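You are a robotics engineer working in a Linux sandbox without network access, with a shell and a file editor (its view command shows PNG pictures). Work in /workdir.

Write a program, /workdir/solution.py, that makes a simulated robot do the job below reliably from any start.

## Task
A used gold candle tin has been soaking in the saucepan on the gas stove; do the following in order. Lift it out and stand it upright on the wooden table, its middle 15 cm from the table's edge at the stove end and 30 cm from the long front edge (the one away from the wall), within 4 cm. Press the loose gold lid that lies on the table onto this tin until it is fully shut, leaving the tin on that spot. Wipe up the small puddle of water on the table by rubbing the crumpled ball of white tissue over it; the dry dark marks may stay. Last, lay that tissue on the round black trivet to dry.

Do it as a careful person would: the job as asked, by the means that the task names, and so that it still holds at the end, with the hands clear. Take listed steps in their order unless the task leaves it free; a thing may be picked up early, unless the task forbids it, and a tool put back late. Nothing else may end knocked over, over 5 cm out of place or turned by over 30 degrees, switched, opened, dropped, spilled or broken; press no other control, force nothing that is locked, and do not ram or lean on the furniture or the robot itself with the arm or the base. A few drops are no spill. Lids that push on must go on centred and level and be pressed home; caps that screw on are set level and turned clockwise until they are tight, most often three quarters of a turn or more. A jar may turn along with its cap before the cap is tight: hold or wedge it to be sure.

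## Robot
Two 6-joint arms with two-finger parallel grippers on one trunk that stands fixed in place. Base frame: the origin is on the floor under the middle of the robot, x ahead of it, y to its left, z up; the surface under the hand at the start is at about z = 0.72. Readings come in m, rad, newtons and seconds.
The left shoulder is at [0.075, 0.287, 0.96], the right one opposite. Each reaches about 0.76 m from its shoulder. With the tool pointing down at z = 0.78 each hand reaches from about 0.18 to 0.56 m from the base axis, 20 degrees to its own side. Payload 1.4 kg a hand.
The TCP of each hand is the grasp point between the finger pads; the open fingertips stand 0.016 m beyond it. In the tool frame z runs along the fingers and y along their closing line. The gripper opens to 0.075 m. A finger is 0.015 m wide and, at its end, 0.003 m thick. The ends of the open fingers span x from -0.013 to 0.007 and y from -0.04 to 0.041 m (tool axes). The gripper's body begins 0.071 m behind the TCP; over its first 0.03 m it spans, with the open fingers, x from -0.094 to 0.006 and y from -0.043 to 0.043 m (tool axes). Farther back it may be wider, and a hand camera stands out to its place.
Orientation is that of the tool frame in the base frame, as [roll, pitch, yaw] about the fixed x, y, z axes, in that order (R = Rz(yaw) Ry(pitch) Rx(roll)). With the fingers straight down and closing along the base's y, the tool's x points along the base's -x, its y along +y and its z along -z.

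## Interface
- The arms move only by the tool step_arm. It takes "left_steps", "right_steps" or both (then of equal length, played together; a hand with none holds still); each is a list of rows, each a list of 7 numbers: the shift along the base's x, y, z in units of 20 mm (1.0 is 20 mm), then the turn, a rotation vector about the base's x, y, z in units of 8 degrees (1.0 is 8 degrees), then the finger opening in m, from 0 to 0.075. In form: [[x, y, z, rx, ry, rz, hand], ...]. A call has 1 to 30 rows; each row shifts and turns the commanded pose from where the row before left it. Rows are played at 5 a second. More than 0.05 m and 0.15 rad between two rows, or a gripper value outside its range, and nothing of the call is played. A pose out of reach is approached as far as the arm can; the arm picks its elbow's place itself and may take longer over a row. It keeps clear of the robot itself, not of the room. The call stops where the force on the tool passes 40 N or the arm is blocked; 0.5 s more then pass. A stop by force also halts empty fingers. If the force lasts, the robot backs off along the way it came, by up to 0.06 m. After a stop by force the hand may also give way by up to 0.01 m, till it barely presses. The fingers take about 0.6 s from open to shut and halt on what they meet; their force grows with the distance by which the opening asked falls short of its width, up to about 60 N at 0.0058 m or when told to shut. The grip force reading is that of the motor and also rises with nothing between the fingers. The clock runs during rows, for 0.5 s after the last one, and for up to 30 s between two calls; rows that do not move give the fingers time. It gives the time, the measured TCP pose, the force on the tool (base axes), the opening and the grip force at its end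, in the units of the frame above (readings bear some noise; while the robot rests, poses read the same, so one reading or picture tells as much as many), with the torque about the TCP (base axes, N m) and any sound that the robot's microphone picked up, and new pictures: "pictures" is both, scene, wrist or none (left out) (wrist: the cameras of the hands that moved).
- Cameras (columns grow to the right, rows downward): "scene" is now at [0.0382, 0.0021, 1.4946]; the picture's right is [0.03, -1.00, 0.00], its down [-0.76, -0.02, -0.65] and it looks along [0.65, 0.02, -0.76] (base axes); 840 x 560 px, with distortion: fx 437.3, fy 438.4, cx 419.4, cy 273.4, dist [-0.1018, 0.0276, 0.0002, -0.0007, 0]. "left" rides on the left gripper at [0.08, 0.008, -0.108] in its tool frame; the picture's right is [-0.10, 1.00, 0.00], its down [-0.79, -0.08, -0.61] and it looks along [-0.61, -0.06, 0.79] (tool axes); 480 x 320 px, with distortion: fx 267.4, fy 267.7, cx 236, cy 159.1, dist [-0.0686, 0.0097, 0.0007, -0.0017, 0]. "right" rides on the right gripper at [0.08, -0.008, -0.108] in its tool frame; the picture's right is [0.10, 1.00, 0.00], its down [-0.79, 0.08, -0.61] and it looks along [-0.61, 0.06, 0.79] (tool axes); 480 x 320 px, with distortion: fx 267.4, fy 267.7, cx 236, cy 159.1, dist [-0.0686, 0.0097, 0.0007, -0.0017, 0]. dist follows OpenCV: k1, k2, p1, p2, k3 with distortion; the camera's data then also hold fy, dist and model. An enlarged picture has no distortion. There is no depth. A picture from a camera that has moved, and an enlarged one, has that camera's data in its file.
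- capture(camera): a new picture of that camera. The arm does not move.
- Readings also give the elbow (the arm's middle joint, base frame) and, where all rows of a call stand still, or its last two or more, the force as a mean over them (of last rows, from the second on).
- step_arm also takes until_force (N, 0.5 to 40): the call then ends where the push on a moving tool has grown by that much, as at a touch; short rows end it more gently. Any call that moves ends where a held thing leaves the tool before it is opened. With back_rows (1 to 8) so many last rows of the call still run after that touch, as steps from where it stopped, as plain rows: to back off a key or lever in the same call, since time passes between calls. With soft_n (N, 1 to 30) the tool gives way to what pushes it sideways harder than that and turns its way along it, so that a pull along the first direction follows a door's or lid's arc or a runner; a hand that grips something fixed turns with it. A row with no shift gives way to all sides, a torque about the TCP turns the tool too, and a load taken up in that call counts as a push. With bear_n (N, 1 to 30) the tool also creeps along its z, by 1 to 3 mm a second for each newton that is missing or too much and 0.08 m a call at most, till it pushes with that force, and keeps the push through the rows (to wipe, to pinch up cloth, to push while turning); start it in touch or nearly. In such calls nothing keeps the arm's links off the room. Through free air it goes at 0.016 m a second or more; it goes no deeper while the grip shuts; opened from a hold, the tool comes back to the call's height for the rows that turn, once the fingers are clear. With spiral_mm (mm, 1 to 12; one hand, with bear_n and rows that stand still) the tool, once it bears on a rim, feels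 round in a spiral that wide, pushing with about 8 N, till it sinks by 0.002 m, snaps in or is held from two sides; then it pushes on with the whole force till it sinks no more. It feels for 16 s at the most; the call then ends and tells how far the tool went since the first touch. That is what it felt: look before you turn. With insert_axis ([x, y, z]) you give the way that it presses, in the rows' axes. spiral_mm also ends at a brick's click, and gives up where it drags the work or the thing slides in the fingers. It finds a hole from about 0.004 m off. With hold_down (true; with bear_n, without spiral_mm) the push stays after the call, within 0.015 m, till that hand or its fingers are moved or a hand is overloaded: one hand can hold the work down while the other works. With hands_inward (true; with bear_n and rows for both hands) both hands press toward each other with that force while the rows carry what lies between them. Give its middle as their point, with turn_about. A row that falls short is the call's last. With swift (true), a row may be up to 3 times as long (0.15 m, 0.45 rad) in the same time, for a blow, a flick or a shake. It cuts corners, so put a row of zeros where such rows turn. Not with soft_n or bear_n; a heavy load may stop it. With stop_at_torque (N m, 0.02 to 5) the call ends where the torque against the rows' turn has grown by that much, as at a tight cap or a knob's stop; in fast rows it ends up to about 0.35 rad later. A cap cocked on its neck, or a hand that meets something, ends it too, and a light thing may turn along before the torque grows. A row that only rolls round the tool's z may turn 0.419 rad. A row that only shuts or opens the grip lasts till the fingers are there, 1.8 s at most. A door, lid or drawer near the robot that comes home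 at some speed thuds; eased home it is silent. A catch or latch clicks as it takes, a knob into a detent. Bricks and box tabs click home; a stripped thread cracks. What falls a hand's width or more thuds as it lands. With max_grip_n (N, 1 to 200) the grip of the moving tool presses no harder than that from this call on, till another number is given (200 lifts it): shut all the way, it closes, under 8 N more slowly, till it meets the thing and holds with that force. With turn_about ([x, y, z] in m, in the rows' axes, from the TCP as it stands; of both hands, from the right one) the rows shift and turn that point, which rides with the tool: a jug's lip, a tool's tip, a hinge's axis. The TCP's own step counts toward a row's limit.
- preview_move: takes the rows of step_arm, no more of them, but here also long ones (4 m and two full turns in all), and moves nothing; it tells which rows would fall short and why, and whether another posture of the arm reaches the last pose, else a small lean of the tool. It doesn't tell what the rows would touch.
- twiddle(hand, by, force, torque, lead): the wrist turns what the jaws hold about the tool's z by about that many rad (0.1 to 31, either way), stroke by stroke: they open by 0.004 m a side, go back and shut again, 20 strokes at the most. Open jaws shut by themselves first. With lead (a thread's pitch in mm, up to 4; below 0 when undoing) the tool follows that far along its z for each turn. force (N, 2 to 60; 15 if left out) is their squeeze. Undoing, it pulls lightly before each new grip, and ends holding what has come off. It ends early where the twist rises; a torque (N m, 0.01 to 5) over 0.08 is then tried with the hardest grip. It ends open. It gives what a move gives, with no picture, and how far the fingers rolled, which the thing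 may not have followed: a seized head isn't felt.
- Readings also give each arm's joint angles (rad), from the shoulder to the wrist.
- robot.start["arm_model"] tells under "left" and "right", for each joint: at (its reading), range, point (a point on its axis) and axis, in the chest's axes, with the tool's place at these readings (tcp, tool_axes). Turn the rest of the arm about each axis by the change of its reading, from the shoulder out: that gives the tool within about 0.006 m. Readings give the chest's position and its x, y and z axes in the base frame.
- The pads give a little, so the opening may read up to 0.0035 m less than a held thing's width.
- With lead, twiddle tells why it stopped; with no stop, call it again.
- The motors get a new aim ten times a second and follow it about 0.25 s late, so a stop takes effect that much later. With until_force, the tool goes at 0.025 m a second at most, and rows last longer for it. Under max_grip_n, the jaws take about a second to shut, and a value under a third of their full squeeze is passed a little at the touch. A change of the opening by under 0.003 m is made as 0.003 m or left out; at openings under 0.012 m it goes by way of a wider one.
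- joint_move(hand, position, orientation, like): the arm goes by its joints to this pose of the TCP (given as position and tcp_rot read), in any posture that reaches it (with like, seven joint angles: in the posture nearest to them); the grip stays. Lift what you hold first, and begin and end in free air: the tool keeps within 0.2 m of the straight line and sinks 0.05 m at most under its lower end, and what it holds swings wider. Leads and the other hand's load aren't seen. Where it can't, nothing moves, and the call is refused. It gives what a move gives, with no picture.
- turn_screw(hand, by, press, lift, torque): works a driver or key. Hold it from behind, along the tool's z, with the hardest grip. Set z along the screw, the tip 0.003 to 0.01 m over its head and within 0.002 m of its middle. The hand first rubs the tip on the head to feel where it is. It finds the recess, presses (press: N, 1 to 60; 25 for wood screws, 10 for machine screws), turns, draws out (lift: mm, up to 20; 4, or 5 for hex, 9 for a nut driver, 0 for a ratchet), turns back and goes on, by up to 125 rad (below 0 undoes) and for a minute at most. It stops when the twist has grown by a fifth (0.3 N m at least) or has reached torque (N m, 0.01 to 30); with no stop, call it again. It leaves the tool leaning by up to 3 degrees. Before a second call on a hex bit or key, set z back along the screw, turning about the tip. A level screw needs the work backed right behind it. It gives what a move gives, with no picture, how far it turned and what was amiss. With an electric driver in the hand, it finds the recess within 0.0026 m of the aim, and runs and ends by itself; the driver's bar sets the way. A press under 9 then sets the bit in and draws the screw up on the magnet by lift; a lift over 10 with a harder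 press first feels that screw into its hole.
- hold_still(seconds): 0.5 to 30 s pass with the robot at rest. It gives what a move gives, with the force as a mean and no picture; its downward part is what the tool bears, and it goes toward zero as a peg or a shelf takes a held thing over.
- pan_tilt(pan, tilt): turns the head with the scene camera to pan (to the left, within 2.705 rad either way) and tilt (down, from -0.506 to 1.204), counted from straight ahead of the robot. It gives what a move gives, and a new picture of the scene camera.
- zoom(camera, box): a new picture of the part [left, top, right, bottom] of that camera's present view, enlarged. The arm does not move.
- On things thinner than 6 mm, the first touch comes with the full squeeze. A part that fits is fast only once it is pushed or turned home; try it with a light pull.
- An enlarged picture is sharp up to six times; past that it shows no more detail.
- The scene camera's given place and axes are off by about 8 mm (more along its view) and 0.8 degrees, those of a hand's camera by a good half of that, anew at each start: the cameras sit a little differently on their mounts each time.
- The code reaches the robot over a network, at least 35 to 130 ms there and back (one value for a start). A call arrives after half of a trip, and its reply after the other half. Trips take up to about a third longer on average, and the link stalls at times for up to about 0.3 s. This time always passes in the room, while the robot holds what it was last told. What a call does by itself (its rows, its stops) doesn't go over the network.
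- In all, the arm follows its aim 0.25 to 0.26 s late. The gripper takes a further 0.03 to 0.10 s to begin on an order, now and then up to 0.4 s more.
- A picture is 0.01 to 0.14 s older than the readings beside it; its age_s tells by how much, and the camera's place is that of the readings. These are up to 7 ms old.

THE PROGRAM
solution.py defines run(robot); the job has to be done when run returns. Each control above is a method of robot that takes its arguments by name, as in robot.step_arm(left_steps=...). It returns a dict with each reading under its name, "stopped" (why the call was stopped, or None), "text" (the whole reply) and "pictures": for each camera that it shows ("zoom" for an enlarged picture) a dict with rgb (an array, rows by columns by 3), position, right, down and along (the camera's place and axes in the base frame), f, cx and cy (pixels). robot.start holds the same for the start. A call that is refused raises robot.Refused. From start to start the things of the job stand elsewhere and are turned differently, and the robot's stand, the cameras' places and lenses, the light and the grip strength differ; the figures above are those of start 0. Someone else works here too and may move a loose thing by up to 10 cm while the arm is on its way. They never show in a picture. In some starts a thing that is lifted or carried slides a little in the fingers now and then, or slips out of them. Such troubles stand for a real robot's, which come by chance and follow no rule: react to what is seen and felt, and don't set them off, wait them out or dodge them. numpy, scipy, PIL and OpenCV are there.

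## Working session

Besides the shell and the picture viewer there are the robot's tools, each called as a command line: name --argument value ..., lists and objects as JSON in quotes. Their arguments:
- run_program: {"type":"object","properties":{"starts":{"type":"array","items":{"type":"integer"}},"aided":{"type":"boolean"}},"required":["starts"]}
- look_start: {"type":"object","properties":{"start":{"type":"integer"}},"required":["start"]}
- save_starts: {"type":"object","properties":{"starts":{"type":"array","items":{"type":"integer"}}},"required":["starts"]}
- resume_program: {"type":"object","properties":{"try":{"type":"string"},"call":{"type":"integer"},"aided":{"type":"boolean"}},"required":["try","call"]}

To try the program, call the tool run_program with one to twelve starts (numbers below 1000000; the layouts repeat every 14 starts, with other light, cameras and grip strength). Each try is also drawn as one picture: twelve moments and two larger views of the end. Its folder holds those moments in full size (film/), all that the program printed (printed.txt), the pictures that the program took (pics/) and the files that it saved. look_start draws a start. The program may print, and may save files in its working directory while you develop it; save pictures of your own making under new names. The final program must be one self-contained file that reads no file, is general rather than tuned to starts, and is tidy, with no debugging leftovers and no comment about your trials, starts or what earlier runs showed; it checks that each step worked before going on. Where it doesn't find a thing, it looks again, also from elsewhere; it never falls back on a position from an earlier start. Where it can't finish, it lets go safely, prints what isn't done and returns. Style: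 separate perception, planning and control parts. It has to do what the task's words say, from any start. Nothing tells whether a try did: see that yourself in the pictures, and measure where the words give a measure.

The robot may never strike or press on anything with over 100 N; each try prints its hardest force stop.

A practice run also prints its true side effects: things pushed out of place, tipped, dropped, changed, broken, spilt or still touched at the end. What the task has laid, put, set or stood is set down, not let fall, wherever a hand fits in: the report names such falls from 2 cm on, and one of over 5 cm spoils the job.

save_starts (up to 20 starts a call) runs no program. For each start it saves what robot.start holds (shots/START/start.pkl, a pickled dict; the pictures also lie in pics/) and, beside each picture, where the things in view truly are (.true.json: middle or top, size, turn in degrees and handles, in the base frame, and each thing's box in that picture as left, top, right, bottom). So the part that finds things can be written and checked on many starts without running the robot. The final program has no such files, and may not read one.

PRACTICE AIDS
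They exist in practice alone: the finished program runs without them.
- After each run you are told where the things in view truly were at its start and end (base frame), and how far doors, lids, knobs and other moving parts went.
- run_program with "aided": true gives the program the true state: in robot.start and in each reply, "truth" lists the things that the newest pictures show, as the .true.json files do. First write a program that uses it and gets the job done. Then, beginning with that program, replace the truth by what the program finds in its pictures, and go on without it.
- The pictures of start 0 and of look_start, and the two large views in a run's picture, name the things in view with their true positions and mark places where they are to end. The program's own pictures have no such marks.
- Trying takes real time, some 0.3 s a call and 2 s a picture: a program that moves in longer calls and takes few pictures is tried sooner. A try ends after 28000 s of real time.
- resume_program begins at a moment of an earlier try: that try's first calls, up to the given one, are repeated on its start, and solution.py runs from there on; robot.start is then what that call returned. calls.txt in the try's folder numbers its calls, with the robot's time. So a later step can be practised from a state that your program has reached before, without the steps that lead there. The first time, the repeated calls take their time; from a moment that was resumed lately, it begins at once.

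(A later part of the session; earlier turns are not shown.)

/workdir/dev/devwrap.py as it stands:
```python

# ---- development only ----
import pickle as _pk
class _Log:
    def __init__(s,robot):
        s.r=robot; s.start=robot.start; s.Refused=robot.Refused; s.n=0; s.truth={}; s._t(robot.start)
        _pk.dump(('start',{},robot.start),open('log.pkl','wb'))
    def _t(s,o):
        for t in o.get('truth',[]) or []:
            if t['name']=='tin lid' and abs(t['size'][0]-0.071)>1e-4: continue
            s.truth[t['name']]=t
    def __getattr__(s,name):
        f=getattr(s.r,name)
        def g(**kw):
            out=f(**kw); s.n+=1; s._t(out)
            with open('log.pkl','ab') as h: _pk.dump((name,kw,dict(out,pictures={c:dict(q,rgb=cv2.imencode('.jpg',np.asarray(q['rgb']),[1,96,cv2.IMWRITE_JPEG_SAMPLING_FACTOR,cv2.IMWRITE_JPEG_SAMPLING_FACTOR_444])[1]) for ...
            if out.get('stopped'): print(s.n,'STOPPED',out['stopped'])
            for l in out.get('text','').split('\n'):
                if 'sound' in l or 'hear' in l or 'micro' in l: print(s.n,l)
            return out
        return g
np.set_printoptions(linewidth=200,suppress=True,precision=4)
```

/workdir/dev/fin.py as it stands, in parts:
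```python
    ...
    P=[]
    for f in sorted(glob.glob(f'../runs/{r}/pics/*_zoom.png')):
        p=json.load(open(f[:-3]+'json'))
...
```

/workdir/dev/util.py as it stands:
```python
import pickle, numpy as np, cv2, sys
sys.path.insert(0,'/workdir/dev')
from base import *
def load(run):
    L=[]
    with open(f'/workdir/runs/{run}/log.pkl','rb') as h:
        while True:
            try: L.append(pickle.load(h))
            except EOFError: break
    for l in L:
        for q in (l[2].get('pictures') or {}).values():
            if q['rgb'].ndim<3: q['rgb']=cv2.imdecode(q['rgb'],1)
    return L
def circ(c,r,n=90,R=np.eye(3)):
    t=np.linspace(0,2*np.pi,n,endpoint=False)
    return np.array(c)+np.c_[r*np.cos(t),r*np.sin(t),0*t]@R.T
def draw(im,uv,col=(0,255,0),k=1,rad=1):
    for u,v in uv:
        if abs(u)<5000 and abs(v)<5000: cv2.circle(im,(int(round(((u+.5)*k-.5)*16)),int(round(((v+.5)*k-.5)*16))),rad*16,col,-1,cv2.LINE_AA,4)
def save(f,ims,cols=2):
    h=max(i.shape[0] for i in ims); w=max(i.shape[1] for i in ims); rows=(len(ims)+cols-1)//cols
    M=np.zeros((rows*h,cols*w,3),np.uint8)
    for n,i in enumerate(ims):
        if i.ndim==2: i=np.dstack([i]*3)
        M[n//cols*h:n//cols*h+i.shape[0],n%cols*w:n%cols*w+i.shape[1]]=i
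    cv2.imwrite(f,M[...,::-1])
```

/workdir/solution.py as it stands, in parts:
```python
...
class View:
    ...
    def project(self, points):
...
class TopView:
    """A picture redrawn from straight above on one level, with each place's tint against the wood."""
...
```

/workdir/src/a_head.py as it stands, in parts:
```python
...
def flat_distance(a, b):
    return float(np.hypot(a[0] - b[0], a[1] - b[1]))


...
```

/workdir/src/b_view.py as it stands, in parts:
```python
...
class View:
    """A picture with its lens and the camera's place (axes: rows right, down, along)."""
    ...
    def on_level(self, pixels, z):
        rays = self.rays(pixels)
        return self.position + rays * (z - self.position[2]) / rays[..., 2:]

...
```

```bash
cd /workdir/dev; ls -lt e*.py wet.py wbase.py fl.py rs.py | head -20; for f in e5.py e6.py e7.py e8.py e9.py e10.py wet.py; do echo "=== $f"; cat $f; done | cut -c1-170 | head -230
```

```text
-rw-r--r-- 1 agent agent 1261 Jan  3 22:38 rs.py
-rw-r--r-- 1 agent agent  537 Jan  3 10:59 fl.py
-rw-r--r-- 1 agent agent 1416 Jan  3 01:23 e11.py
-rw-r--r-- 1 agent agent  635 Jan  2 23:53 wet.py
-rw-r--r-- 1 agent agent  763 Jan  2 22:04 wbase.py
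-rw-r--r-- 1 agent agent 1337 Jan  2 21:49 e10a.py
-rw-r--r-- 1 agent agent 1308 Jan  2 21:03 e10.py
-rw-r--r-- 1 agent agent 1309 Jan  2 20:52 e9.py
-rw-r--r-- 1 agent agent 2666 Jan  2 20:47 e8.py
-rw-r--r-- 1 agent agent  884 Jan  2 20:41 e7.py
-rw-r--r-- 1 agent agent 2454 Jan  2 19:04 e6.py
-rw-r--r-- 1 agent agent 1010 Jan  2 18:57 e5.py
-rw-r--r-- 1 agent agent 4794 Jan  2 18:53 e4.py
-rw-r--r-- 1 agent agent 1055 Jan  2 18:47 e3.py
-rw-r--r-- 1 agent agent  592 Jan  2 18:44 e2.py
-rw-r--r-- 1 agent agent 1259 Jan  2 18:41 e1.py
=== e5.py
def run(robot):
    b=_Log(robot); link=Link(b); L,A=Arm(link,'left'),Arm(link,'right'); r=np.radians
    L.go(np.array([0.26,0.48,0.99]),tool_axes(r(20),r(10)),0.2,False)
    lid=np.array([0.58,-0.042,0.732]); yl=A.kinematics.bearing(lid)+r(25); tilt=r(26)
    A.go(lid+UP*0.12-0.03*heading(yl),tool_axes(yl,tilt),0.15,False)
    A.go(lid+UP*0.065-0.005*heading(yl),tool_axes(yl,tilt))
    K=A.kinematics; a=K.inverse(*A.aim,A.joints()); a0=a.copy(); print(a0)
    def step(d,rows=1,tag=''):
        a[:]+=np.array(d)*1e-3; A.play([K.forward(a)[:2]]*rows)
        q=A.read('joint angles')[K.moving]
        print(tag,'aim',((a-a0)*1e3).round()[1:4],'q',((q-a0)*1e3).round()[1:4],'lag',((a-q)*1e3).round()[1:4],'F',A.read('ft_force'))
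    for k in range(2): step([0]*6,3,'hold')
    for d in [12]*5+[-12]*6+[30,-30,30,-30]: step([0,0,d,0,0,0],1,'elb')
    for k in range(2): step([0]*6,3,'hold')
    for d in [-10]*5+[10]*5: step([0,d,0,0,0,0],1,'sho')
    for d in [-10]*3+[10]*4: step([0,0,0,d,0,0],1,'wri')
=== e6.py
def run(robot):
    b=_Log(robot); now=robot.start
    old=_pk.load(open('/workdir/runs/005_start0/log.pkl','rb'))[2]
    b.start=old; link=Link(b); A=Arm(link,'right'); link.readings=now; A.aim=A.pose(); A.opening=0.0; r=np.radians
    A.camera_place=np.array([0.0827,-0.0128,-0.1179]); A.sag=np.array([0,-3,-7,8,0,-2])*1e-3
    yaw=A.kinematics.bearing(A.pose()[0]); F=turn(UP*yaw)
    held=Ring(np.array([-0.0008,0.0006,0.0101]),unit(np.array([-0.4399,0.0125,-0.898])),LID_RADIUS)
    rim=Ring(np.array([0.443,-0.092,0.774]),UP,RIM_RADIUS)
    def truth():
        l,t=b.truth['tin lid'],b.truth['used tin']; return (np.array(l['centre'])-t['centre']-UP*0.033)@F*1e3
    def lidnow():
        p,R=A.pose(); return Ring(p+R@held.centre,R@held.normal,LID_RADIUS)
    def est():
        l=lidnow(); return (l.centre-l.normal*LID_HEIGHT-rim.centre)@(align(UP,rim.normal)@F)*1e3
    def goal(h,off):
        l=lidnow(); p,R=A.pose(); C=align(l.normal,rim.normal); R=C@R
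        return rim.centre+rim.normal*(h+LID_HEIGHT)+F@off-R@held.centre,R
    def see(across,lean,tag):
        nonlocal rim,held
        v=A.look(np.r_[rim.points(12),lidnow().points(12)],0.15); p,R=A.pose()
        rim=fit_ring(v,rim_edges(v,rim.centre),rim,across,across,lean)
        l=fit_ring(v,lid_edges(v,None),lidnow(),0.003,0.003,0.03); held=Ring((l.centre-p)@R,l.normal@R,LID_RADIUS)
        print(b.n,tag,'rim',rim.centre,np.degrees(rim.normal[:2]).round(1),round(rim.support,2),'held',held.centre,np.degrees(held.normal[:2]).round(1),round(l.support,2)
    offs=[(0,0),(0,1.5),(0,-2),(0,2.5),(2,0),(-2,0),(3,0),(-3,0),(1,1),(0,0)]
    for i,o in enumerate(offs):
        off=np.array([o[0],o[1],0])*1e-3
        A.go(*goal(0.042,off),0.05); see(0.012,0.05,'h42')
        A.go(*goal(0.022,off),0.05); see(0.003,0.003,'h22')
        for k in range(5):
            A.go(*goal(0.005,off),0.04); e=est()
            print('     trim',e.round(1))
            if np.hypot(e[0]-o[0],e[1]-o[1])<0.8 and e[2]<8: break
        A.look(np.r_[rim.points(12),lidnow().points(12)],0.15); print('   hover est',est().round(1),'true',truth().round(1))
        s=A.sag.copy(),A.band.copy()
        A.move(*goal(-0.006,off),0.02); A.sag,A.band=s
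        link.call('capture',camera='right'); print('RESULT',o,'est',est().round(1),'true',truth().round(1),A.read('ft_force'),b.truth['used tin']['centre'])
        p,R=A.pose(); A.go(p+UP*0.02,R,0.03)
=== e7.py
def run(robot):
    b=_Log(robot); link=Link(b); L,Rr=Arm(link,'left'),Arm(link,'right'); r=np.radians
    L.go(np.array([0.26,0.48,0.99]),tool_axes(r(20),r(10)),0.2,False)
    Rr.go(np.array([0.24,-0.52,0.99]),tool_axes(r(-30),r(10)),0.2,False)
    v=View(link.call('pan_tilt',pan=-0.1,tilt=1.0)['pictures']['scene'])
    T=b.truth
    link.call('zoom',camera='scene',box=v.box_around(Ring(np.array(T['used tin']['centre'])+[0,0,0.04],UP,0.11).points(8)))
    link.call('zoom',camera='scene',box=v.box_around(Ring(np.array(T['tin lid']['centre']),UP,0.06).points(8)))
    link.call('zoom',camera='scene',box=v.box_around(Ring(np.array(T['crumpled tissue']['centre']),UP,0.06).points(8)))
    link.call('zoom',camera='scene',box=v.box_around(Ring(np.array(T['table middle']['top'])+[-0.14,-0.05,0],UP,0.08).points(8)))
    print({k:t.get('centre',t.get('top')) for k,t in T.items()})
=== e8.py
def run(robot):
    b=_Log(robot); link=Link(b); L,A=Arm(link,'left'),Arm(link,'right'); r=np.radians
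    L.go(np.array([0.26,0.48,0.99]),tool_axes(r(20),r(10)),0.2,False)
    A.go(np.array([0.24,-0.52,0.99]),tool_axes(r(-30),r(10)),0.2,False)
    v=View(link.call('pan_tilt',pan=-0.1,tilt=1.0)['pictures']['scene'])
    pan=find_pan(v); top=whole_top(v,TABLE_Z); tb=find_table(top,pan); tv=find_trivet(v,tb); ti=find_tissue(whole_top(v,0.73),tb.spot); w=find_water(top,tb,0.0002)[0]
    def tr(tag):
        t=b.truth['crumpled tissue']; print(b.n,tag,'tcp',A.pose()[0],'gap',A.gap(),'F',A.read('ft_force'),{k:t[k] for k in t if k not in('name','box','corners')})
    def shot(P,tag):
        link.call('zoom',camera='scene',box=v.box_around(Ring(P,UP,0.06).points(8))); link.call('capture',camera='right'); tr(tag)
    c=tb.spot+[0.0,-0.12,0.1]
    A.go(c+UP*0.08,tool_axes(r(0),r(15)),0.2,False); A.go(c,tool_axes(r(0),r(15))); print(A.calibrate_camera())
    cl=find_clutter(top,tb); cl=cl[(np.linalg.norm((cl-ti.centre)[:,:2],axis=1)>0.06)&(np.linalg.norm((cl-tv.centre)[:,:2],axis=1)>0.11)]
    ob=Obstacles([cl+UP*0.015,pan_tops(pan),disc(tv.centre,0.09),disc(tb.spot+UP*0.056,0.036)])
    P=at_height(ti.centre,0.737)
    tilt,(yaw,)=plan_postures(A.kinematics,ob,[(P,0.10)]); print(np.degrees([tilt,yaw,A.kinematics.bearing(P)]))
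    R=tool_axes(yaw,tilt); H=heading(yaw); S=[]
    A.go(P+UP*0.13-0.04*H,R,0.15,False)
    for h in (0.10,0.07,0.04):
        A.go(P+UP*h-0.01*H,R); hv=A.look(); p=find_tissue(TopView(hv,at_height(P,0.73),0.13,0.001),P)
        S.append((hv.position,line_of_sight(hv,p))); print(h,p.centre,round(p.area*1e4),p.alone,triangulate(S,0.73))
    P=triangulate(S,0.73); tr('hover')
    A.go(P+UP*0.025-0.008*H,R,0.05); A.touch_down(0.04); shot(P,'touched')
    A.fingers(0.0,max_grip_n=20); shot(P,'pinched')
    z0=A.pose()[0][2]
    A.shift(UP*0.04); shot(P,'lifted')
    W=w.centre; yw=A.kinematics.bearing(W); R=tool_axes(yw,tilt)
    A.go(at_height(W,z0+0.04),R,0.12)
    pts=wiping_strokes(w.points,yw,0.01)
    A.go(at_height(pts[0],z0+0.02),R); A.touch_down(0.04); z=A.pose()[0][2]; shot(W,'on table')
    for p in pts[1:]:
        A.move(at_height(p,z-0.01),R,0.08,free=False); print(A.pose()[0]-at_height(p,z),A.read('ft_force'))
    shot(W,'wiped'); A.relax(); A.shift(UP*0.04)
    T=tv.centre; R=tool_axes(A.kinematics.bearing(T),tilt)
    A.go(at_height(T,z+0.06),R); shot(W,'aside')
    A.go(at_height(T,z+0.026),R,0.05); shot(T,'over trivet')
    A.fingers(0.06); shot(T,'opened'); A.shift(UP*0.06); shot(T,'left')
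    A.go(np.array([0.24,-0.52,0.99]),tool_axes(r(-30),r(10)),0.2,False); shot(T,'end'); shot(W,'end')
=== e9.py
def run(robot):
    b=_Log(robot); now=robot.start
    old=_pk.load(open('/workdir/runs/011_start0/log.pkl','rb'))[2]
    b.start=old; link=Link(b); A=Arm(link,'right'); link.readings=now; A.aim=A.pose(); r=np.radians
    v=View(link.call('capture',camera='scene')['pictures']['scene'])
    def tr(tag):
        t=b.truth['crumpled tissue']; print(b.n,tag,'tcp',A.pose()[0],'gap',A.gap(),'F',A.read('ft_force'),t['centre'],t['top_z'],t['lies_open'])
    def shot(P,tag):
        link.call('zoom',camera='scene',box=v.box_around(Ring(P,UP,0.06).points(8))); link.call('capture',camera='right'); tr(tag)
    P=np.array([0.658,-0.157,0.73]); yaw=r(13.5); tilt=r(40); R=tool_axes(yaw,tilt); H=heading(yaw)
    A.go(P+UP*0.025-0.005*H,R,0.05); A.touch_down(0.04); shot(P,'touched')
    A.fingers(0.0,max_grip_n=20); shot(P,'pinched')
    z0=A.pose()[0][2]
    A.shift(UP*0.04); shot(P,'lifted')
    W=np.array([0.416,-0.228,0.72]); yw=A.kinematics.bearing(W); R=tool_axes(yw,tilt); H=heading(yw); S=heading(yw+np.pi/2)
    A.go(at_height(W,z0+0.04),R,0.12)
    A.go(at_height(W-0.05*S,z0+0.015),R); A.touch_down(0.04); z=A.pose()[0][2]; shot(W,'on table')
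    for k in range(4):
        A.move(at_height(W+0.05*S*(-1)**k,z+0.004),R,0.06); tr('stroke')
    A.shift(UP*0.04); A.shift(-0.12*S+0.1*H); shot(W,'aside')
=== e10.py
def run(robot):
    b=_Log(robot); now=robot.start
    old=_pk.load(open('/workdir/runs/011_start0/log.pkl','rb'))[2]
    b.start=old; link=Link(b); A=Arm(link,'right'); link.readings=now; A.aim=A.pose(); r=np.radians; A.opening=0.0
    v=View(link.call('capture',camera='scene')['pictures']['scene'])
    W=np.array([0.416,-0.228,0.72])
    def tr(tag):
        t=b.truth['crumpled tissue']; print(b.n,tag,'tcp',A.pose()[0],'gap',A.gap(),'F',A.read('ft_force'),t['centre'],t['top_z'],t['lies_open'])
    def shot(P,tag):
        link.call('zoom',camera='scene',box=v.box_around(Ring(P,UP,0.09).points(8))); link.call('capture',camera='right'); tr(tag)
    tilt,lift,off=r(TILT),LIFT,OFF
    yw=A.kinematics.bearing(W); R=tool_axes(yw,tilt); H=heading(yw); S=heading(yw+np.pi/2); C=W-off*H
    A.go(at_height(C,0.78),R,0.12)
    for k in range(4):
        pts=wiping_strokes(Ring(C,UP,0.025).points(8),yw,0.012)[::-1]
        A.go(at_height(pts[0],0.752),R); A.touch_down(0.04); z=A.pose()[0][2]
        if k==0: shot(W,'on table')
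        A.move(A.pose()[0]+UP*lift,R,0.03); zs=[]
        for p in pts[1:]:
            A.move(at_height(p,z+lift),R,0.06); zs.append(A.pose()[0][2]-z)
        print((np.array(zs)*1e3).round())
        A.shift(UP*0.04); A.go(at_height(W-0.14*S+0.1*H,0.79),R); shot(W,'aside')
=== wet.py
from sv import *
def wetpic(pic,tag,c=(0.416,-0.228),half=0.07,size=360):
    v=View(pic); pitch=2*half/size; t=TopView(v,np.array([c[0],c[1],0.72]),half,pitch)
    px=v.project(t.points).astype(np.float32); m=cv2.remap(v.rgb,px[...,0],px[...,1],cv2.INTER_LINEAR)
    im=np.clip((m-np.median(m,(0,1)))*3+128,0,255).astype(np.uint8)[::-1,::-1].copy()
    a=((t.tint[...,1]>0.18)&(t.tint[...,1]<0.5)&t.seen).sum()*pitch**2*1e4
    cv2.putText(im,f'{tag} {a:.1f}',(4,16),0,0.55,(255,255,0),1); return im
def wetpics(items,cols=4,**k):
    save('a.png',[wetpic(load(r)[n][2]['pictures']['zoom'],f'{r[:3]}:{n}',**k) for r,n in items],cols)
```

```bash
cd /workdir; ls runs | tr '\n' ' '; echo; cat dev/mk.sh dev/final.sh; cat dev/sv.py
```

```text
002_start0 003_start0 004_start0 005_start0 006_start0 007_start0 008_start0 009_start0 010_start1 010_start10 010_start11 010_start12 010_start2 010_start3 010_start4 010_start5 010_start6 010_start7 010_start8 010_start9 011_start0 012_start0 013_start0 014_start0 015_start0 016_start0 017_start0 018_start0 019_start0 020_start0 021_start0 022_start0 023_start15 023_start16 023_start17 023_start20 024_start26 024_start29 024_start31 024_start32 024_start33 024_start35 025_start29 025_start32 026_start18 026_start32 027_start18 027_start32 028_start29 028_start36 028_start37 028_start40 029_start18 029_start32 030_start32 031_start18 031_start32 032_start18 032_start32 033_start32 034_start32 035_start32 036_start32 037_start32 038_start18 038_start32 039_start41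 039_start42 039_start43 039_start44 039_start45 039_start46 039_start47 039_start48 039_start49 039_start50 039_start51 039_start52 040_start44 040_start45 040_start48 040_start50 041_start53 041_start54 041_start55 041_start56 041_start57 041_start58 041_start59 041_start60 041_start61 041_start62 041_start63 041_start64 042_start54 042_start56 042_start65 042_start66 042_start67 042_start68 042_start69 042_start70 043_start69 044_start56 045_start54 046_start56 047_start71 047_start72 047_start73 047_start74 047_start75 047_start76 047_start77 047_start78 048_start79 048_start85 049_start18 049_start32 050_start18 051_start18 052_start100 052_start101 053_start101 053_start80 053_start81 053_start87 054_start102 054_start103 054_start110 054_start113 055_start18 055_start32 056_start18 057_start16 057_start18 057_start69 057_start80 058_start18 059_start104 059_start105 059_start106 059_start107 059_start108 059_start109 
#!/bin/bash
cd /workdir; cat src/[a-f]_*.py dev/devwrap.py dev/$1.py > solution.py; python3 -m py_compile solution.py
#!/bin/bash
cd /workdir; cat src/[a-f]_*.py | grep -v -e 'note(' -e 'probe(' -e 'tissue_truth(' -e STOP_AFTER_LID > solution.py; python3 -m py_compile solution.py
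import sys; sys.path.insert(0,'/workdir/dev')
from util import load,save,draw
import glob
src=''.join(open(f).read()+'\n' for f in sorted(glob.glob('/workdir/src/[abc]*.py')))
exec(src)
np.set_printoptions(linewidth=200,suppress=True,precision=4)
def truths(L):
    T={}
    for l in L:
        for t in l[2].get('truth',[]) or []:
            if t['name']=='tin lid' and abs(t['size'][0]-0.071)>1e-4: continue
            T[t['name']]=t
    return T
def surveys():
    for s in range(1,13):
        L=load(f'010_start{s}'); yield s,L,truths(L)
```

```bash
cd /workdir; cat dev/devwrap.py; cat dev/rs.py; cat dev/k6.py; cat dev/k7.py; grep -n "" runs/059_start104/calls.txt | cut -c1-110 | tail -75
```

```text
# ---- development only ----
import pickle as _pk
class _Log:
    def __init__(s,robot):
        s.r=robot; s.start=robot.start; s.Refused=robot.Refused; s.n=0; s.truth={}; s._t(robot.start)
        _pk.dump(('start',{},robot.start),open('log.pkl','wb'))
    def _t(s,o):
        for t in o.get('truth',[]) or []:
            if t['name']=='tin lid' and abs(t['size'][0]-0.071)>1e-4: continue
            s.truth[t['name']]=t
    def __getattr__(s,name):
        f=getattr(s.r,name)
        def g(**kw):
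            out=f(**kw); s.n+=1; s._t(out)
            with open('log.pkl','ab') as h: _pk.dump((name,kw,dict(out,pictures={c:dict(q,rgb=cv2.imencode('.jpg',np.asarray(q['rgb']),[1,96,cv2.IMWRITE_JPEG_SAMPLING_FACTOR,cv2.IMWRITE_JPEG_SAMPLING_FACTOR_444])[1]) for c,q in (out.get('pictures') or {}).items()})),h)
            if out.get('stopped'): print(s.n,'STOPPED',out['stopped'])
            for l in out.get('text','').split('\n'):
                if 'sound' in l or 'hear' in l or 'micro' in l: print(s.n,l)
            return out
        return g
np.set_printoptions(linewidth=200,suppress=True,precision=4)
exec(open('/workdir/dev/j1.py').read())
import os,types
def _load(run):
    L=[]
    with open(f'/workdir/runs/{run}/log.pkl','rb') as h:
        while True:
            try: L.append(_pk.load(h))
            except EOFError: return L
def resume(robot,chain,offset):
    global _b,_job
    L=[]
    for run,call in chain:
        l=_load(run); L=(L+l[1:] if L else l)[:call+1]
    _b=_Log(robot); _b.start=L[0][2]
    for l in L: _b._t(l[2])
    job=_job=Job(_b); job.link.readings=[l[2] for l in L if 'left_position' in l[2]][-1]
    for h in (job.left,job.right):
        p,R=h.aim
        for name,kw,o in L:
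            for r in kw.get(h.side+'_steps',[]):
                p=p+np.array(r[:3])*.02; R=turn(np.array(r[3:6])*np.radians(8))@R; h.opening=r[6]
            if o.get('stopped') and h.side+'_steps' in kw: p,R=np.array(o[h.side+'_position']),Rotation.from_euler('xyz',o[h.side+'_tcp_rot']).as_matrix()
        h.aim=p,R
    job.right.offset=np.array(offset)
    pic=[l for l in L if l[0]=='pan_tilt'][0][2]['pictures']['scene']; pic['rgb']=cv2.imdecode(pic['rgb'],1)
    lo=job.lookout; lo.link=types.SimpleNamespace(call=lambda *a,**k:{'pictures':{'scene':pic}}); job.puddle=lo.puddle(); lo.link=job.link; job.trivet=lo.scene.trivet
    return job
exec(open('/workdir/dev/j1.py').read())
import os
_full=run
def run(robot):
    global _b,_job
    if int(os.getcwd().split('start')[-1]) in (69,80): return _full(robot)
    _b=_Log(robot); job=_job=Job(_b)
    hand=job.right; job.left.clear(); hand.clear(); lo=job.lookout; lo.survey(*lo.HEAD_POSES[0])
    tissue=lo.tissue(lo.scene.table.spot); job.trivet,_=lo.trivet()
    hand.offset=at_height(np.array(_b.truth['crumpled tissue']['centre'])-tissue.centre,-0.003)
    tin=Ring(lo.scene.table.spot+0.056*UP,UP,0.036)
    for k in range(3):
        try: job.move_tissue(tin,tissue)
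        except Setback as e: print('Setback',e); note('Setback',e)
        hand.clear(); tissue=lo.tissue(job.trivet.centre); note('tissue',tissue.centre+hand.offset,_b.truth['crumpled tissue']['centre'])
exec(open('/workdir/dev/rs.py').read())
def run(robot):
    job=resume(robot,[('049_start18',58)],[0.0204,-0.0153,-0.0021]); hand,lo,W,r=job.right,job.lookout,job.puddle.centre,np.radians
    tin=Ring(np.array([0.6,0.1,0.77]),UP,0.03); yaw=hand.kinematics.bearing(W); H=heading(yaw); S=heading(yaw+np.pi/2); ax=tool_axes(yaw,r(35)); T=ax@TIP
    def truth(): hand.look(); return np.array(_b.truth['crumpled tissue']['centre'])
    def film(tag):
        hand.cross_over(W+0.2*heading(yaw-1.1),tool_axes(yaw,r(12))); lo.enlarge(hand.pose()[0]-hand.offset-0.03*UP,0.06); f=lo.film(W,tin); note('film',tag,round(f.area*1e4,1)); return f
    G=at_height(truth(),0.72+hand.offset[2])-T
    hand.fingers(0.065); hand.go(G+0.02*UP,ax,0.06); hand.go(G+0.004*UP,ax,0.04); hand.touch_down(0.02); G[2]=hand.pose()[0][2]; hand.fingers(0.014)
    D=G-0.09*S-0.06*H; hand.trace([D],ax,0.06); hand.look()
    note('gap',hand.fingers(0.0,max_grip_n=200),hand.read('grip_force')); job.link.call('hold_still',seconds=4); hand.look(); hand.lift(0.03); job.link.call('hold_still',seconds=10); hand.look(); note('gap',hand.gap(),hand.read('grip_force'))
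    film('squeezed')
    ax=tool_axes(yaw,r(5)); T=ax@[0,0,0.016]; D=W+hand.offset-0.07*H+0.02*S-T
    hand.travel(D+0.008*UP,ax); hand.fingers(0.04); hand.lift(0.04); hand.fingers(0.0); c=truth(); D=at_height(c-T,D[2])
    hand.go(D+0.02*UP,ax,0.05); hand.move(D-0.004*UP,ax,0.03,free=False); hand.play([hand.bearing_aim(hand.joints(),-22*UP)]*25); note('press',hand.pose()[0]-D,hand.read('ft_force')); hand.look()
    hand.relax(); hand.trace([D-0.06*S-0.008*UP],ax,0.04); hand.relax(); hand.lift(0.04); film('pressed')
137:137 206.6 s step_arm
138:138 207.8 s step_arm
139:139 209.5 s step_arm
140:140 210.3 s step_arm
141:141 210.4 s capture
142:142 217.1 s step_arm
143:143 223.7 s step_arm
144:144 230.3 s step_arm
145:145 234.1 s step_arm
146:146 240.8 s step_arm
147:147 247.4 s step_arm
148:148 254.0 s step_arm
149:149 260.6 s step_arm
150:150 267.2 s step_arm
151:151 269.0 s step_arm
152:152 275.7 s step_arm
153:153 282.3 s step_arm
154:154 288.9 s step_arm
155:155 291.9 s step_arm
156:156 294.1 s step_arm
157:157 295.9 s step_arm
158:158 296.0 s zoom
159:159 298.3 s step_arm
160:160 299.9 s step_arm
161:161 302.7 s step_arm
162:162 302.8 s capture
163:163 306.4 s hold_still
164:164 313.1 s step_arm
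165:165 319.7 s step_arm
166:166 326.3 s step_arm
167:167 329.1 s step_arm
168:168 331.3 s step_arm
169:169 333.9 s step_arm
170:170 334.1 s zoom
171:171 336.1 s step_arm
172:172 337.7 s step_arm
173:173 340.4 s step_arm
174:174 340.4 s capture
175:175 344.1 s hold_still
176:176 350.7 s step_arm
177:177 357.3 s step_arm
178:178 363.9 s step_arm
179:179 366.1 s step_arm
180:180 368.4 s step_arm
181:181 370.6 s step_arm
182:182 370.7 s zoom
183:183 372.8 s step_arm
184:184 374.4 s step_arm
185:185 377.2 s step_arm
186:186 377.3 s capture
187:187 380.9 s hold_still
188:188 387.5 s step_arm
189:189 394.1 s step_arm
190:190 400.8 s step_arm
191:191 403.6 s step_arm
192:192 405.8 s step_arm
193:193 408.4 s step_arm
194:194 408.5 s zoom
195:195 410.4 s step_arm
196:196 411.5 s pan_tilt
197:197 411.8 s zoom
198:198 413.6 s step_arm
199:199 416.6 s step_arm
200:200 417.8 s step_arm
201:201 419.4 s step_arm
202:202 421.4 s step_arm
203:203 423.4 s step_arm
204:204 424.6 s step_arm
205:205 427.6 s step_arm
206:206 428.7 s pan_tilt
207:207 429.1 s zoom
208:208 430.4 s pan_tilt
209:209 430.7 s zoom
210:210 431.8 s pan_tilt
211:211 432.4 s zoom
```

```bash
cd /workdir/dev; cat > w1.py <<'E'
from sv import *
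import json
r=sys.argv[1]; P=[]
for f in sorted(glob.glob(f'../runs/{r}/pics/*_zoom.png')):
    p=json.load(open(f[:-3]+'json'))
    if p['position'][2]>1.3: p['rgb']=cv2.imread(f)[...,::-1]; v=View(p); p['c']=v.on_level(v.size/2,.72); p['n']=f[-13:]; P.append(p)
films=[p for p in P if p['f']<2350 and flat_distance(p['c'],[0.425,-0.228])<0.075]
ims=[]
for p in films:
    h,w=p['rgb'].shape[:2]; im=cv2.resize(p['rgb'][h//2-230:h//2+230,w//2-230:w//2+230],(500,500)).copy(); cv2.putText(im,p['n'],(4,16),0,0.55,(255,255,0),1); ims.append(im)
ims=ims[:5]
H=sorted(glob.glob(f'../runs/{r}/pics/*_right.png'))[-1]
ims.append(cv2.resize(cv2.imread(H)[:,80:400,::-1],(500,500)).copy())
save('a.png',ims,3)
E
python3 w1.py 059_start104
```

```text
(no output)
```

View /workdir/dev/a.png

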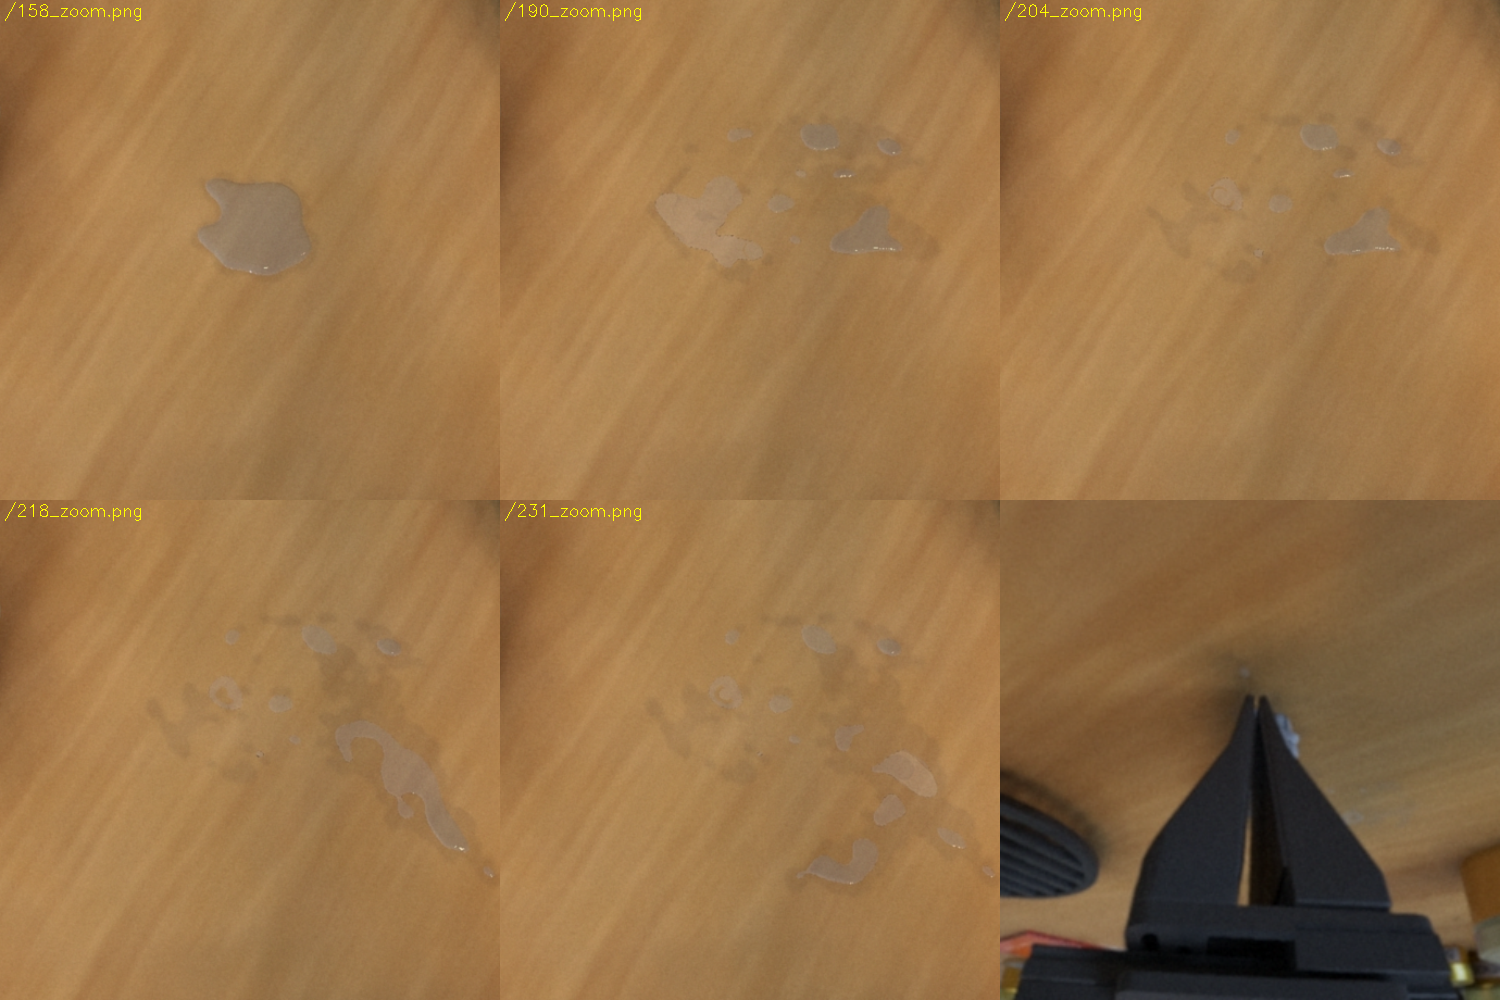

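```bash
cd /workdir/dev; cat > w2.py <<'E'
from sv import *
import json,os
N=170; C=9; ims=[]
def enh(m): return np.clip((m-np.median(m,(0,1)))*3+128,0,255).astype(np.uint8)
for r in sys.argv[1:]:
    row=[]
    for f in sorted(glob.glob(f'../runs/{r}/pics/*_zoom.png')):
        p=json.load(open(f[:-3]+'json'))
        if p['position'][2]<1.3: continue
        p['rgb']=cv2.imread(f)[...,::-1]; v=View(p); c=v.on_level(v.size/2,.72)
        if flat_distance(c,[0.42,-0.228])>0.055: continue
        t=TopView(v,c,0.1,0.2/N/2); px=v.project(t.points).astype(np.float32)
        m=cv2.remap(np.asarray(p['rgb']).copy(),px[...,0],px[...,1],cv2.INTER_LINEAR,borderMode=cv2.BORDER_REPLICATE)
        im=cv2.resize(enh(m)[::-1,::-1],(N,N),interpolation=cv2.INTER_AREA).copy()
        cv2.putText(im,r[:3]+'_'+r[9:]+':'+os.path.basename(f)[:3],(2,12),0,0.42,(255,255,0),1); row.append(im)
    if len(row)>C: row=[row[i] for i in np.linspace(0,len(row)-1,C).round().astype(int)]
    if row: ims+=row+[np.zeros((N,N,3),np.uint8)]*(C-len(row))
save('a.png',ims,C)
E
python3 w2.py 049_start18 049_start32 050_start18 051_start18 055_start18 055_start32 056_start18 058_start18; cp a.png m0.png; python3 w2.py 052_start100 052_start101 054_start102 054_start103 054_start110 054_start113 057_start69 057_start80; cp a.png m1.png; for f in k1 k2 k3 k4 k5; do echo == $f; cat $f.py | cut -c1-260; done; grep -n "SOAKING_CIRCLES\|STROKE_SPEED\|RUBBING_TILT\|FEW_DROPS\|MOST_STROKES\|PINCHING_TILT" ../solution.py | head -8
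```

```text
== k1
exec(open('/workdir/dev/j1.py').read())
import os
def run(robot):
    global _b,_job
    _b=_Log(robot); job=_job=Job(_b); start=int(os.getcwd().split('start')[-1]); r=np.radians
    hand=job.right; job.left.clear(); hand.clear(); lo=job.lookout; lo.survey(*lo.HEAD_POSES[0])
    tissue=lo.tissue(lo.scene.table.spot); job.trivet,_=lo.trivet(); job.puddle=lo.puddle(); W=job.puddle.centre
    hand.offset=at_height(np.array(_b.truth['crumpled tissue']['centre'])-tissue.centre,-0.006)
    tin=Ring(np.array([0.6,0.1,0.77]),UP,0.03)
    job.pinch_tissue(tin,tissue)
    yaw=hand.kinematics.bearing(W); H=heading(yaw); S=heading(yaw+np.pi/2); axes=tool_axes(yaw,r(12)); T=axes@TIP
    def film(tag):
        hand.cross_over(W+0.2*heading(yaw-1.1),axes); lo.enlarge(hand.pose()[0]-hand.offset-0.04*UP,0.06); hand.look(); f=lo.film(W,tin); note('film',tag,round(f.area*1e4,1)); return f
    def truth(): hand.look(); return np.array(_b.truth['crumpled tissue']['centre'])
    def lay(C,D):
        P=C+hand.offset-0.03*D-T
        hand.travel(P+0.07*UP+0.045*D,axes); hand.go(P+0.003*UP,axes,0.04); tissue_truth(hand,C+hand.offset); return P
    film('dry')
    rub=job.drape(W,yaw,tin); rub(spiral(W,0.004,0.016,5),0.012)
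    f=film('soak')
    if start==32:
        for tag,D in (('flip',-H),('left',S),('right',-S)):
            P=lay(wettest(f),D); hand.trace(spiral(P,0.004,0.014,3)+0.001*UP,axes,0.012); f=film(tag)
        C=wettest(f); P=lay(C,H); hand.fingers(0.04); hand.lift(0.04); hand.fingers(0.06); c=truth(); note('corners',np.array(_b.truth['crumpled tissue']['own_corners'])-c)
        G=at_height(c,0.72+hand.offset[2])+0.024*H-T
        hand.go(G+0.04*UP,axes); hand.go(G+0.004*UP,axes,0.04); hand.touch_down(0.03); note('gap',hand.fingers(0.0,max_grip_n=15),hand.settled_gap()); f=film('regrip')
        P=lay(wettest(f),H); hand.trace(spiral(P,0.004,0.014,3)+0.001*UP,axes,0.012); f=film('other')
    else:
        for k,(push,v) in enumerate(((3,0.015),(8,0.04))):
            C=wettest(f); P=lay(C,H); hand.fingers(0.03); hand.lift(0.03); hand.fingers(0.016); c=truth()
            ax=tool_axes(yaw,r(3)); G=at_height(c,0.72+hand.offset[2])-ax@[0,0,0.016]
            hand.go(G+0.025*UP,ax); hand.go(G+0.004*UP,ax,0.03)
            pts=spiral(G*0,0.0,0.018,3); L=np.r_[0,np.cumsum(np.linalg.norm(np.diff(pts,axis=0),axis=1))]
            pts=np.stack([np.interp(np.arange(0,L[-1],0.2*v),L,q) for q in pts.T],-1); a0=hand.aim[0]
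            note('bear',hand.play([hand.aim]*5+[(a0+p,hand.aim[1]) for p in pts],bear_n=push),hand.pose()[0],hand.read('ft_force')); tissue_truth(hand,C+hand.offset)
            hand.lift(0.04); hand.lift(0.01); hand.fingers(0.06); c=truth(); G=at_height(c,0.72+hand.offset[2])-0.016*H-T
            hand.go(G+0.03*UP,axes,within=0.003); hand.go(G+0.004*UP,axes,0.04); hand.touch_down(0.03); note('gap',hand.fingers(0.0,max_grip_n=15),hand.settled_gap()); f=film(f'press{k}')
        P=lay(wettest(f),H); hand.trace(spiral(P,0.004,0.014,3)+0.001*UP,axes,0.012); f=film('after')
== k2
exec(open('/workdir/dev/rs.py').read())
def run(robot):
    job=resume(robot,[('049_start18',58)],[0.0204,-0.0153,-0.0021]); hand,lo,W,r=job.right,job.lookout,job.puddle.centre,np.radians
    tin=Ring(np.array([0.6,0.1,0.77]),UP,0.03); yaw=hand.kinematics.bearing(W); H=heading(yaw); S=heading(yaw+np.pi/2); ax=tool_axes(yaw,r(3)); T=ax@[0,0,0.016]
    def truth(): hand.look(); return np.array(_b.truth['crumpled tissue']['centre'])
    def film(tag):
        hand.cross_over(W+0.2*heading(yaw-1.1),ax); f=lo.film(W,tin); note('film',tag,round(f.area*1e4,1)); return f
    M=W+hand.offset-T
    for k,(v,depth) in enumerate(((0.035,0.010),(0.07,0.016))):
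        c=truth() if k==0 else np.array(_b.truth['crumpled tissue']['centre'])
        G=at_height(c,0.72+hand.offset[2])-T
        if k: hand.travel(G+0.025*UP,ax)
        hand.go(G+0.004*UP,ax,0.04); hand.move(G-depth*UP,ax,0.03,free=False); note('down',hand.pose()[0]-G,hand.read('ft_force'))
        for a,b,n in ((0.0,0.03,4),(0.03,0.058,4)):
            hand.trace(spiral(M,a,b,n)-depth*UP,ax,v); note('at',hand.pose()[0]-M,hand.read('ft_force')); tissue_truth(hand,M)
        hand.trace([M+0.058*heading(a)-depth*UP for a in np.arange(0,4.3,0.4)]+[M+0.1*heading(4.4)-depth*UP],ax,v); tissue_truth(hand,M)
        hand.relax(); hand.lift(0.04); truth(); film(f'spiral{k}')
== k3
exec(open('/workdir/dev/rs.py').read())
def run(robot):
    job=resume(robot,[('049_start18',58)],[0.0204,-0.0153,-0.0021]); hand,lo,W,r=job.right,job.lookout,job.puddle.centre,np.radians
    tin=Ring(np.array([0.6,0.1,0.77]),UP,0.03); yaw=hand.kinematics.bearing(W); H=heading(yaw); S=heading(yaw+np.pi/2); ax=tool_axes(yaw,r(3)); T=ax@[0,0,0.016]
    def truth(): hand.look(); return np.array(_b.truth['crumpled tissue']['centre'])
    def film(tag):
        hand.cross_over(W+0.2*heading(yaw-1.1),ax); f=lo.film(W,tin); note('film',tag,round(f.area*1e4,1)); return f
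    M=W+hand.offset-T+[0.015,0.012,0]; v,depth=0.01,0.006
    G=at_height(truth(),0.72+hand.offset[2])-T
    hand.go(G+0.004*UP,ax,0.04); hand.move(G-depth*UP,ax,0.03,free=False); note('down',hand.pose()[0]-G,hand.read('ft_force'))
    for a,b,n in ((0.005,0.03,2),(0.03,0.066,3)):
        hand.trace(spiral(M,a,b,n)-depth*UP,ax,v); note('at',hand.pose()[0]-M,hand.read('ft_force')); tissue_truth(hand,M)
    hand.trace([M+0.07*heading(a)-depth*UP for a in (-0.4,-0.8,-1.2)]+[M+0.11*heading(-1.8)-depth*UP],ax,0.02); tissue_truth(hand,M)
    hand.relax(); hand.lift(0.04); truth(); film('slow')
== k4
exec(open('/workdir/dev/j1.py').read())
def run(robot):
    global _b,_job
    _b=_Log(robot); job=_job=Job(_b)
    hand=job.right; job.left.clear(); hand.clear(); lo=job.lookout; lo.survey(*lo.HEAD_POSES[0])
    tissue=lo.tissue(lo.scene.table.spot); job.trivet,_=lo.trivet()
    hand.offset=at_height(np.array(_b.truth['crumpled tissue']['centre'])-tissue.centre,-0.006)
    tin=Ring(lo.scene.table.spot+0.056*UP,UP,0.036)
    job.lay_tissue=lambda:None
    job.wipe(tin,tissue)
== k5
exec(open('/workdir/dev/rs.py').read())
def run(robot):
    job=resume(robot,[('049_start18',58)],[0.0204,-0.0153,-0.0021]); hand,lo,W,r=job.right,job.lookout,job.puddle.centre,np.radians
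    tin=Ring(np.array([0.6,0.1,0.77]),UP,0.03); yaw=hand.kinematics.bearing(W); H=heading(yaw); S=heading(yaw+np.pi/2); ax=tool_axes(yaw,r(10)); T=ax@[0,0,0.016]
    def truth(): hand.look(); return np.array(_b.truth['crumpled tissue']['centre'])
    def film(tag):
        hand.cross_over(W+0.2*heading(yaw-1.1),ax); f=lo.film(W,tin); note('film',tag,round(f.area*1e4,1)); return f
    G=at_height(truth(),0.72+hand.offset[2])-T
    hand.fingers(0.06); hand.go(G+0.004*UP,ax,0.04); hand.touch_down(0.02); G[2]=hand.pose()[0][2]+0.0005; hand.fingers(0.04)
    for d in (0.015,-0.045,0.015,-0.10):
        hand.trace([G+d*S],ax,0.012); tissue_truth(hand,W+hand.offset)
    hand.fingers(0.06); hand.lift(0.04); c=truth(); film('pushed')
    G=at_height(c-T,G[2]); hand.travel(G+0.03*UP,ax); hand.go(G+0.002*UP,ax,0.04); hand.touch_down(0.02); note('gap',hand.fingers(0.014),hand.read('grip_force'))
    M=at_height(W+hand.offset-T+[0.025,0.005,0],G[2])
    hand.trace(spiral(M,0.005,0.025,3),ax,0.015); tissue_truth(hand,W+hand.offset)
    hand.trace([G],ax,0.02); tissue_truth(hand,W+hand.offset); hand.fingers(0.04); hand.lift(0.04); film('loose')
1279:    SEATING_TILT, PINCHING_TILT, RUBBING_TILT = np.radians([28, 34, 12])
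1280:    SOAKING_CIRCLES = (0.004, 0.008, 0.006), (0.008, 0.018, 0.008)  # first radius, last radius and speed
1281:    MOST_STROKES = 3
1282:    STROKE_SPEED = 0.004  # water follows the tissue only when it is drawn this slowly
1283:    FEW_DROPS = 0.00008  # so small an area of water may stay
1440:                                     hand.safe_z, self.PINCHING_TILT)
1470:        for _ in range(self.MOST_STROKES + 3):
1471:            hand.cross_over(middle + 0.2 * heading(yaw - 1.1), tool_axes(yaw, self.RUBBING_TILT))
```

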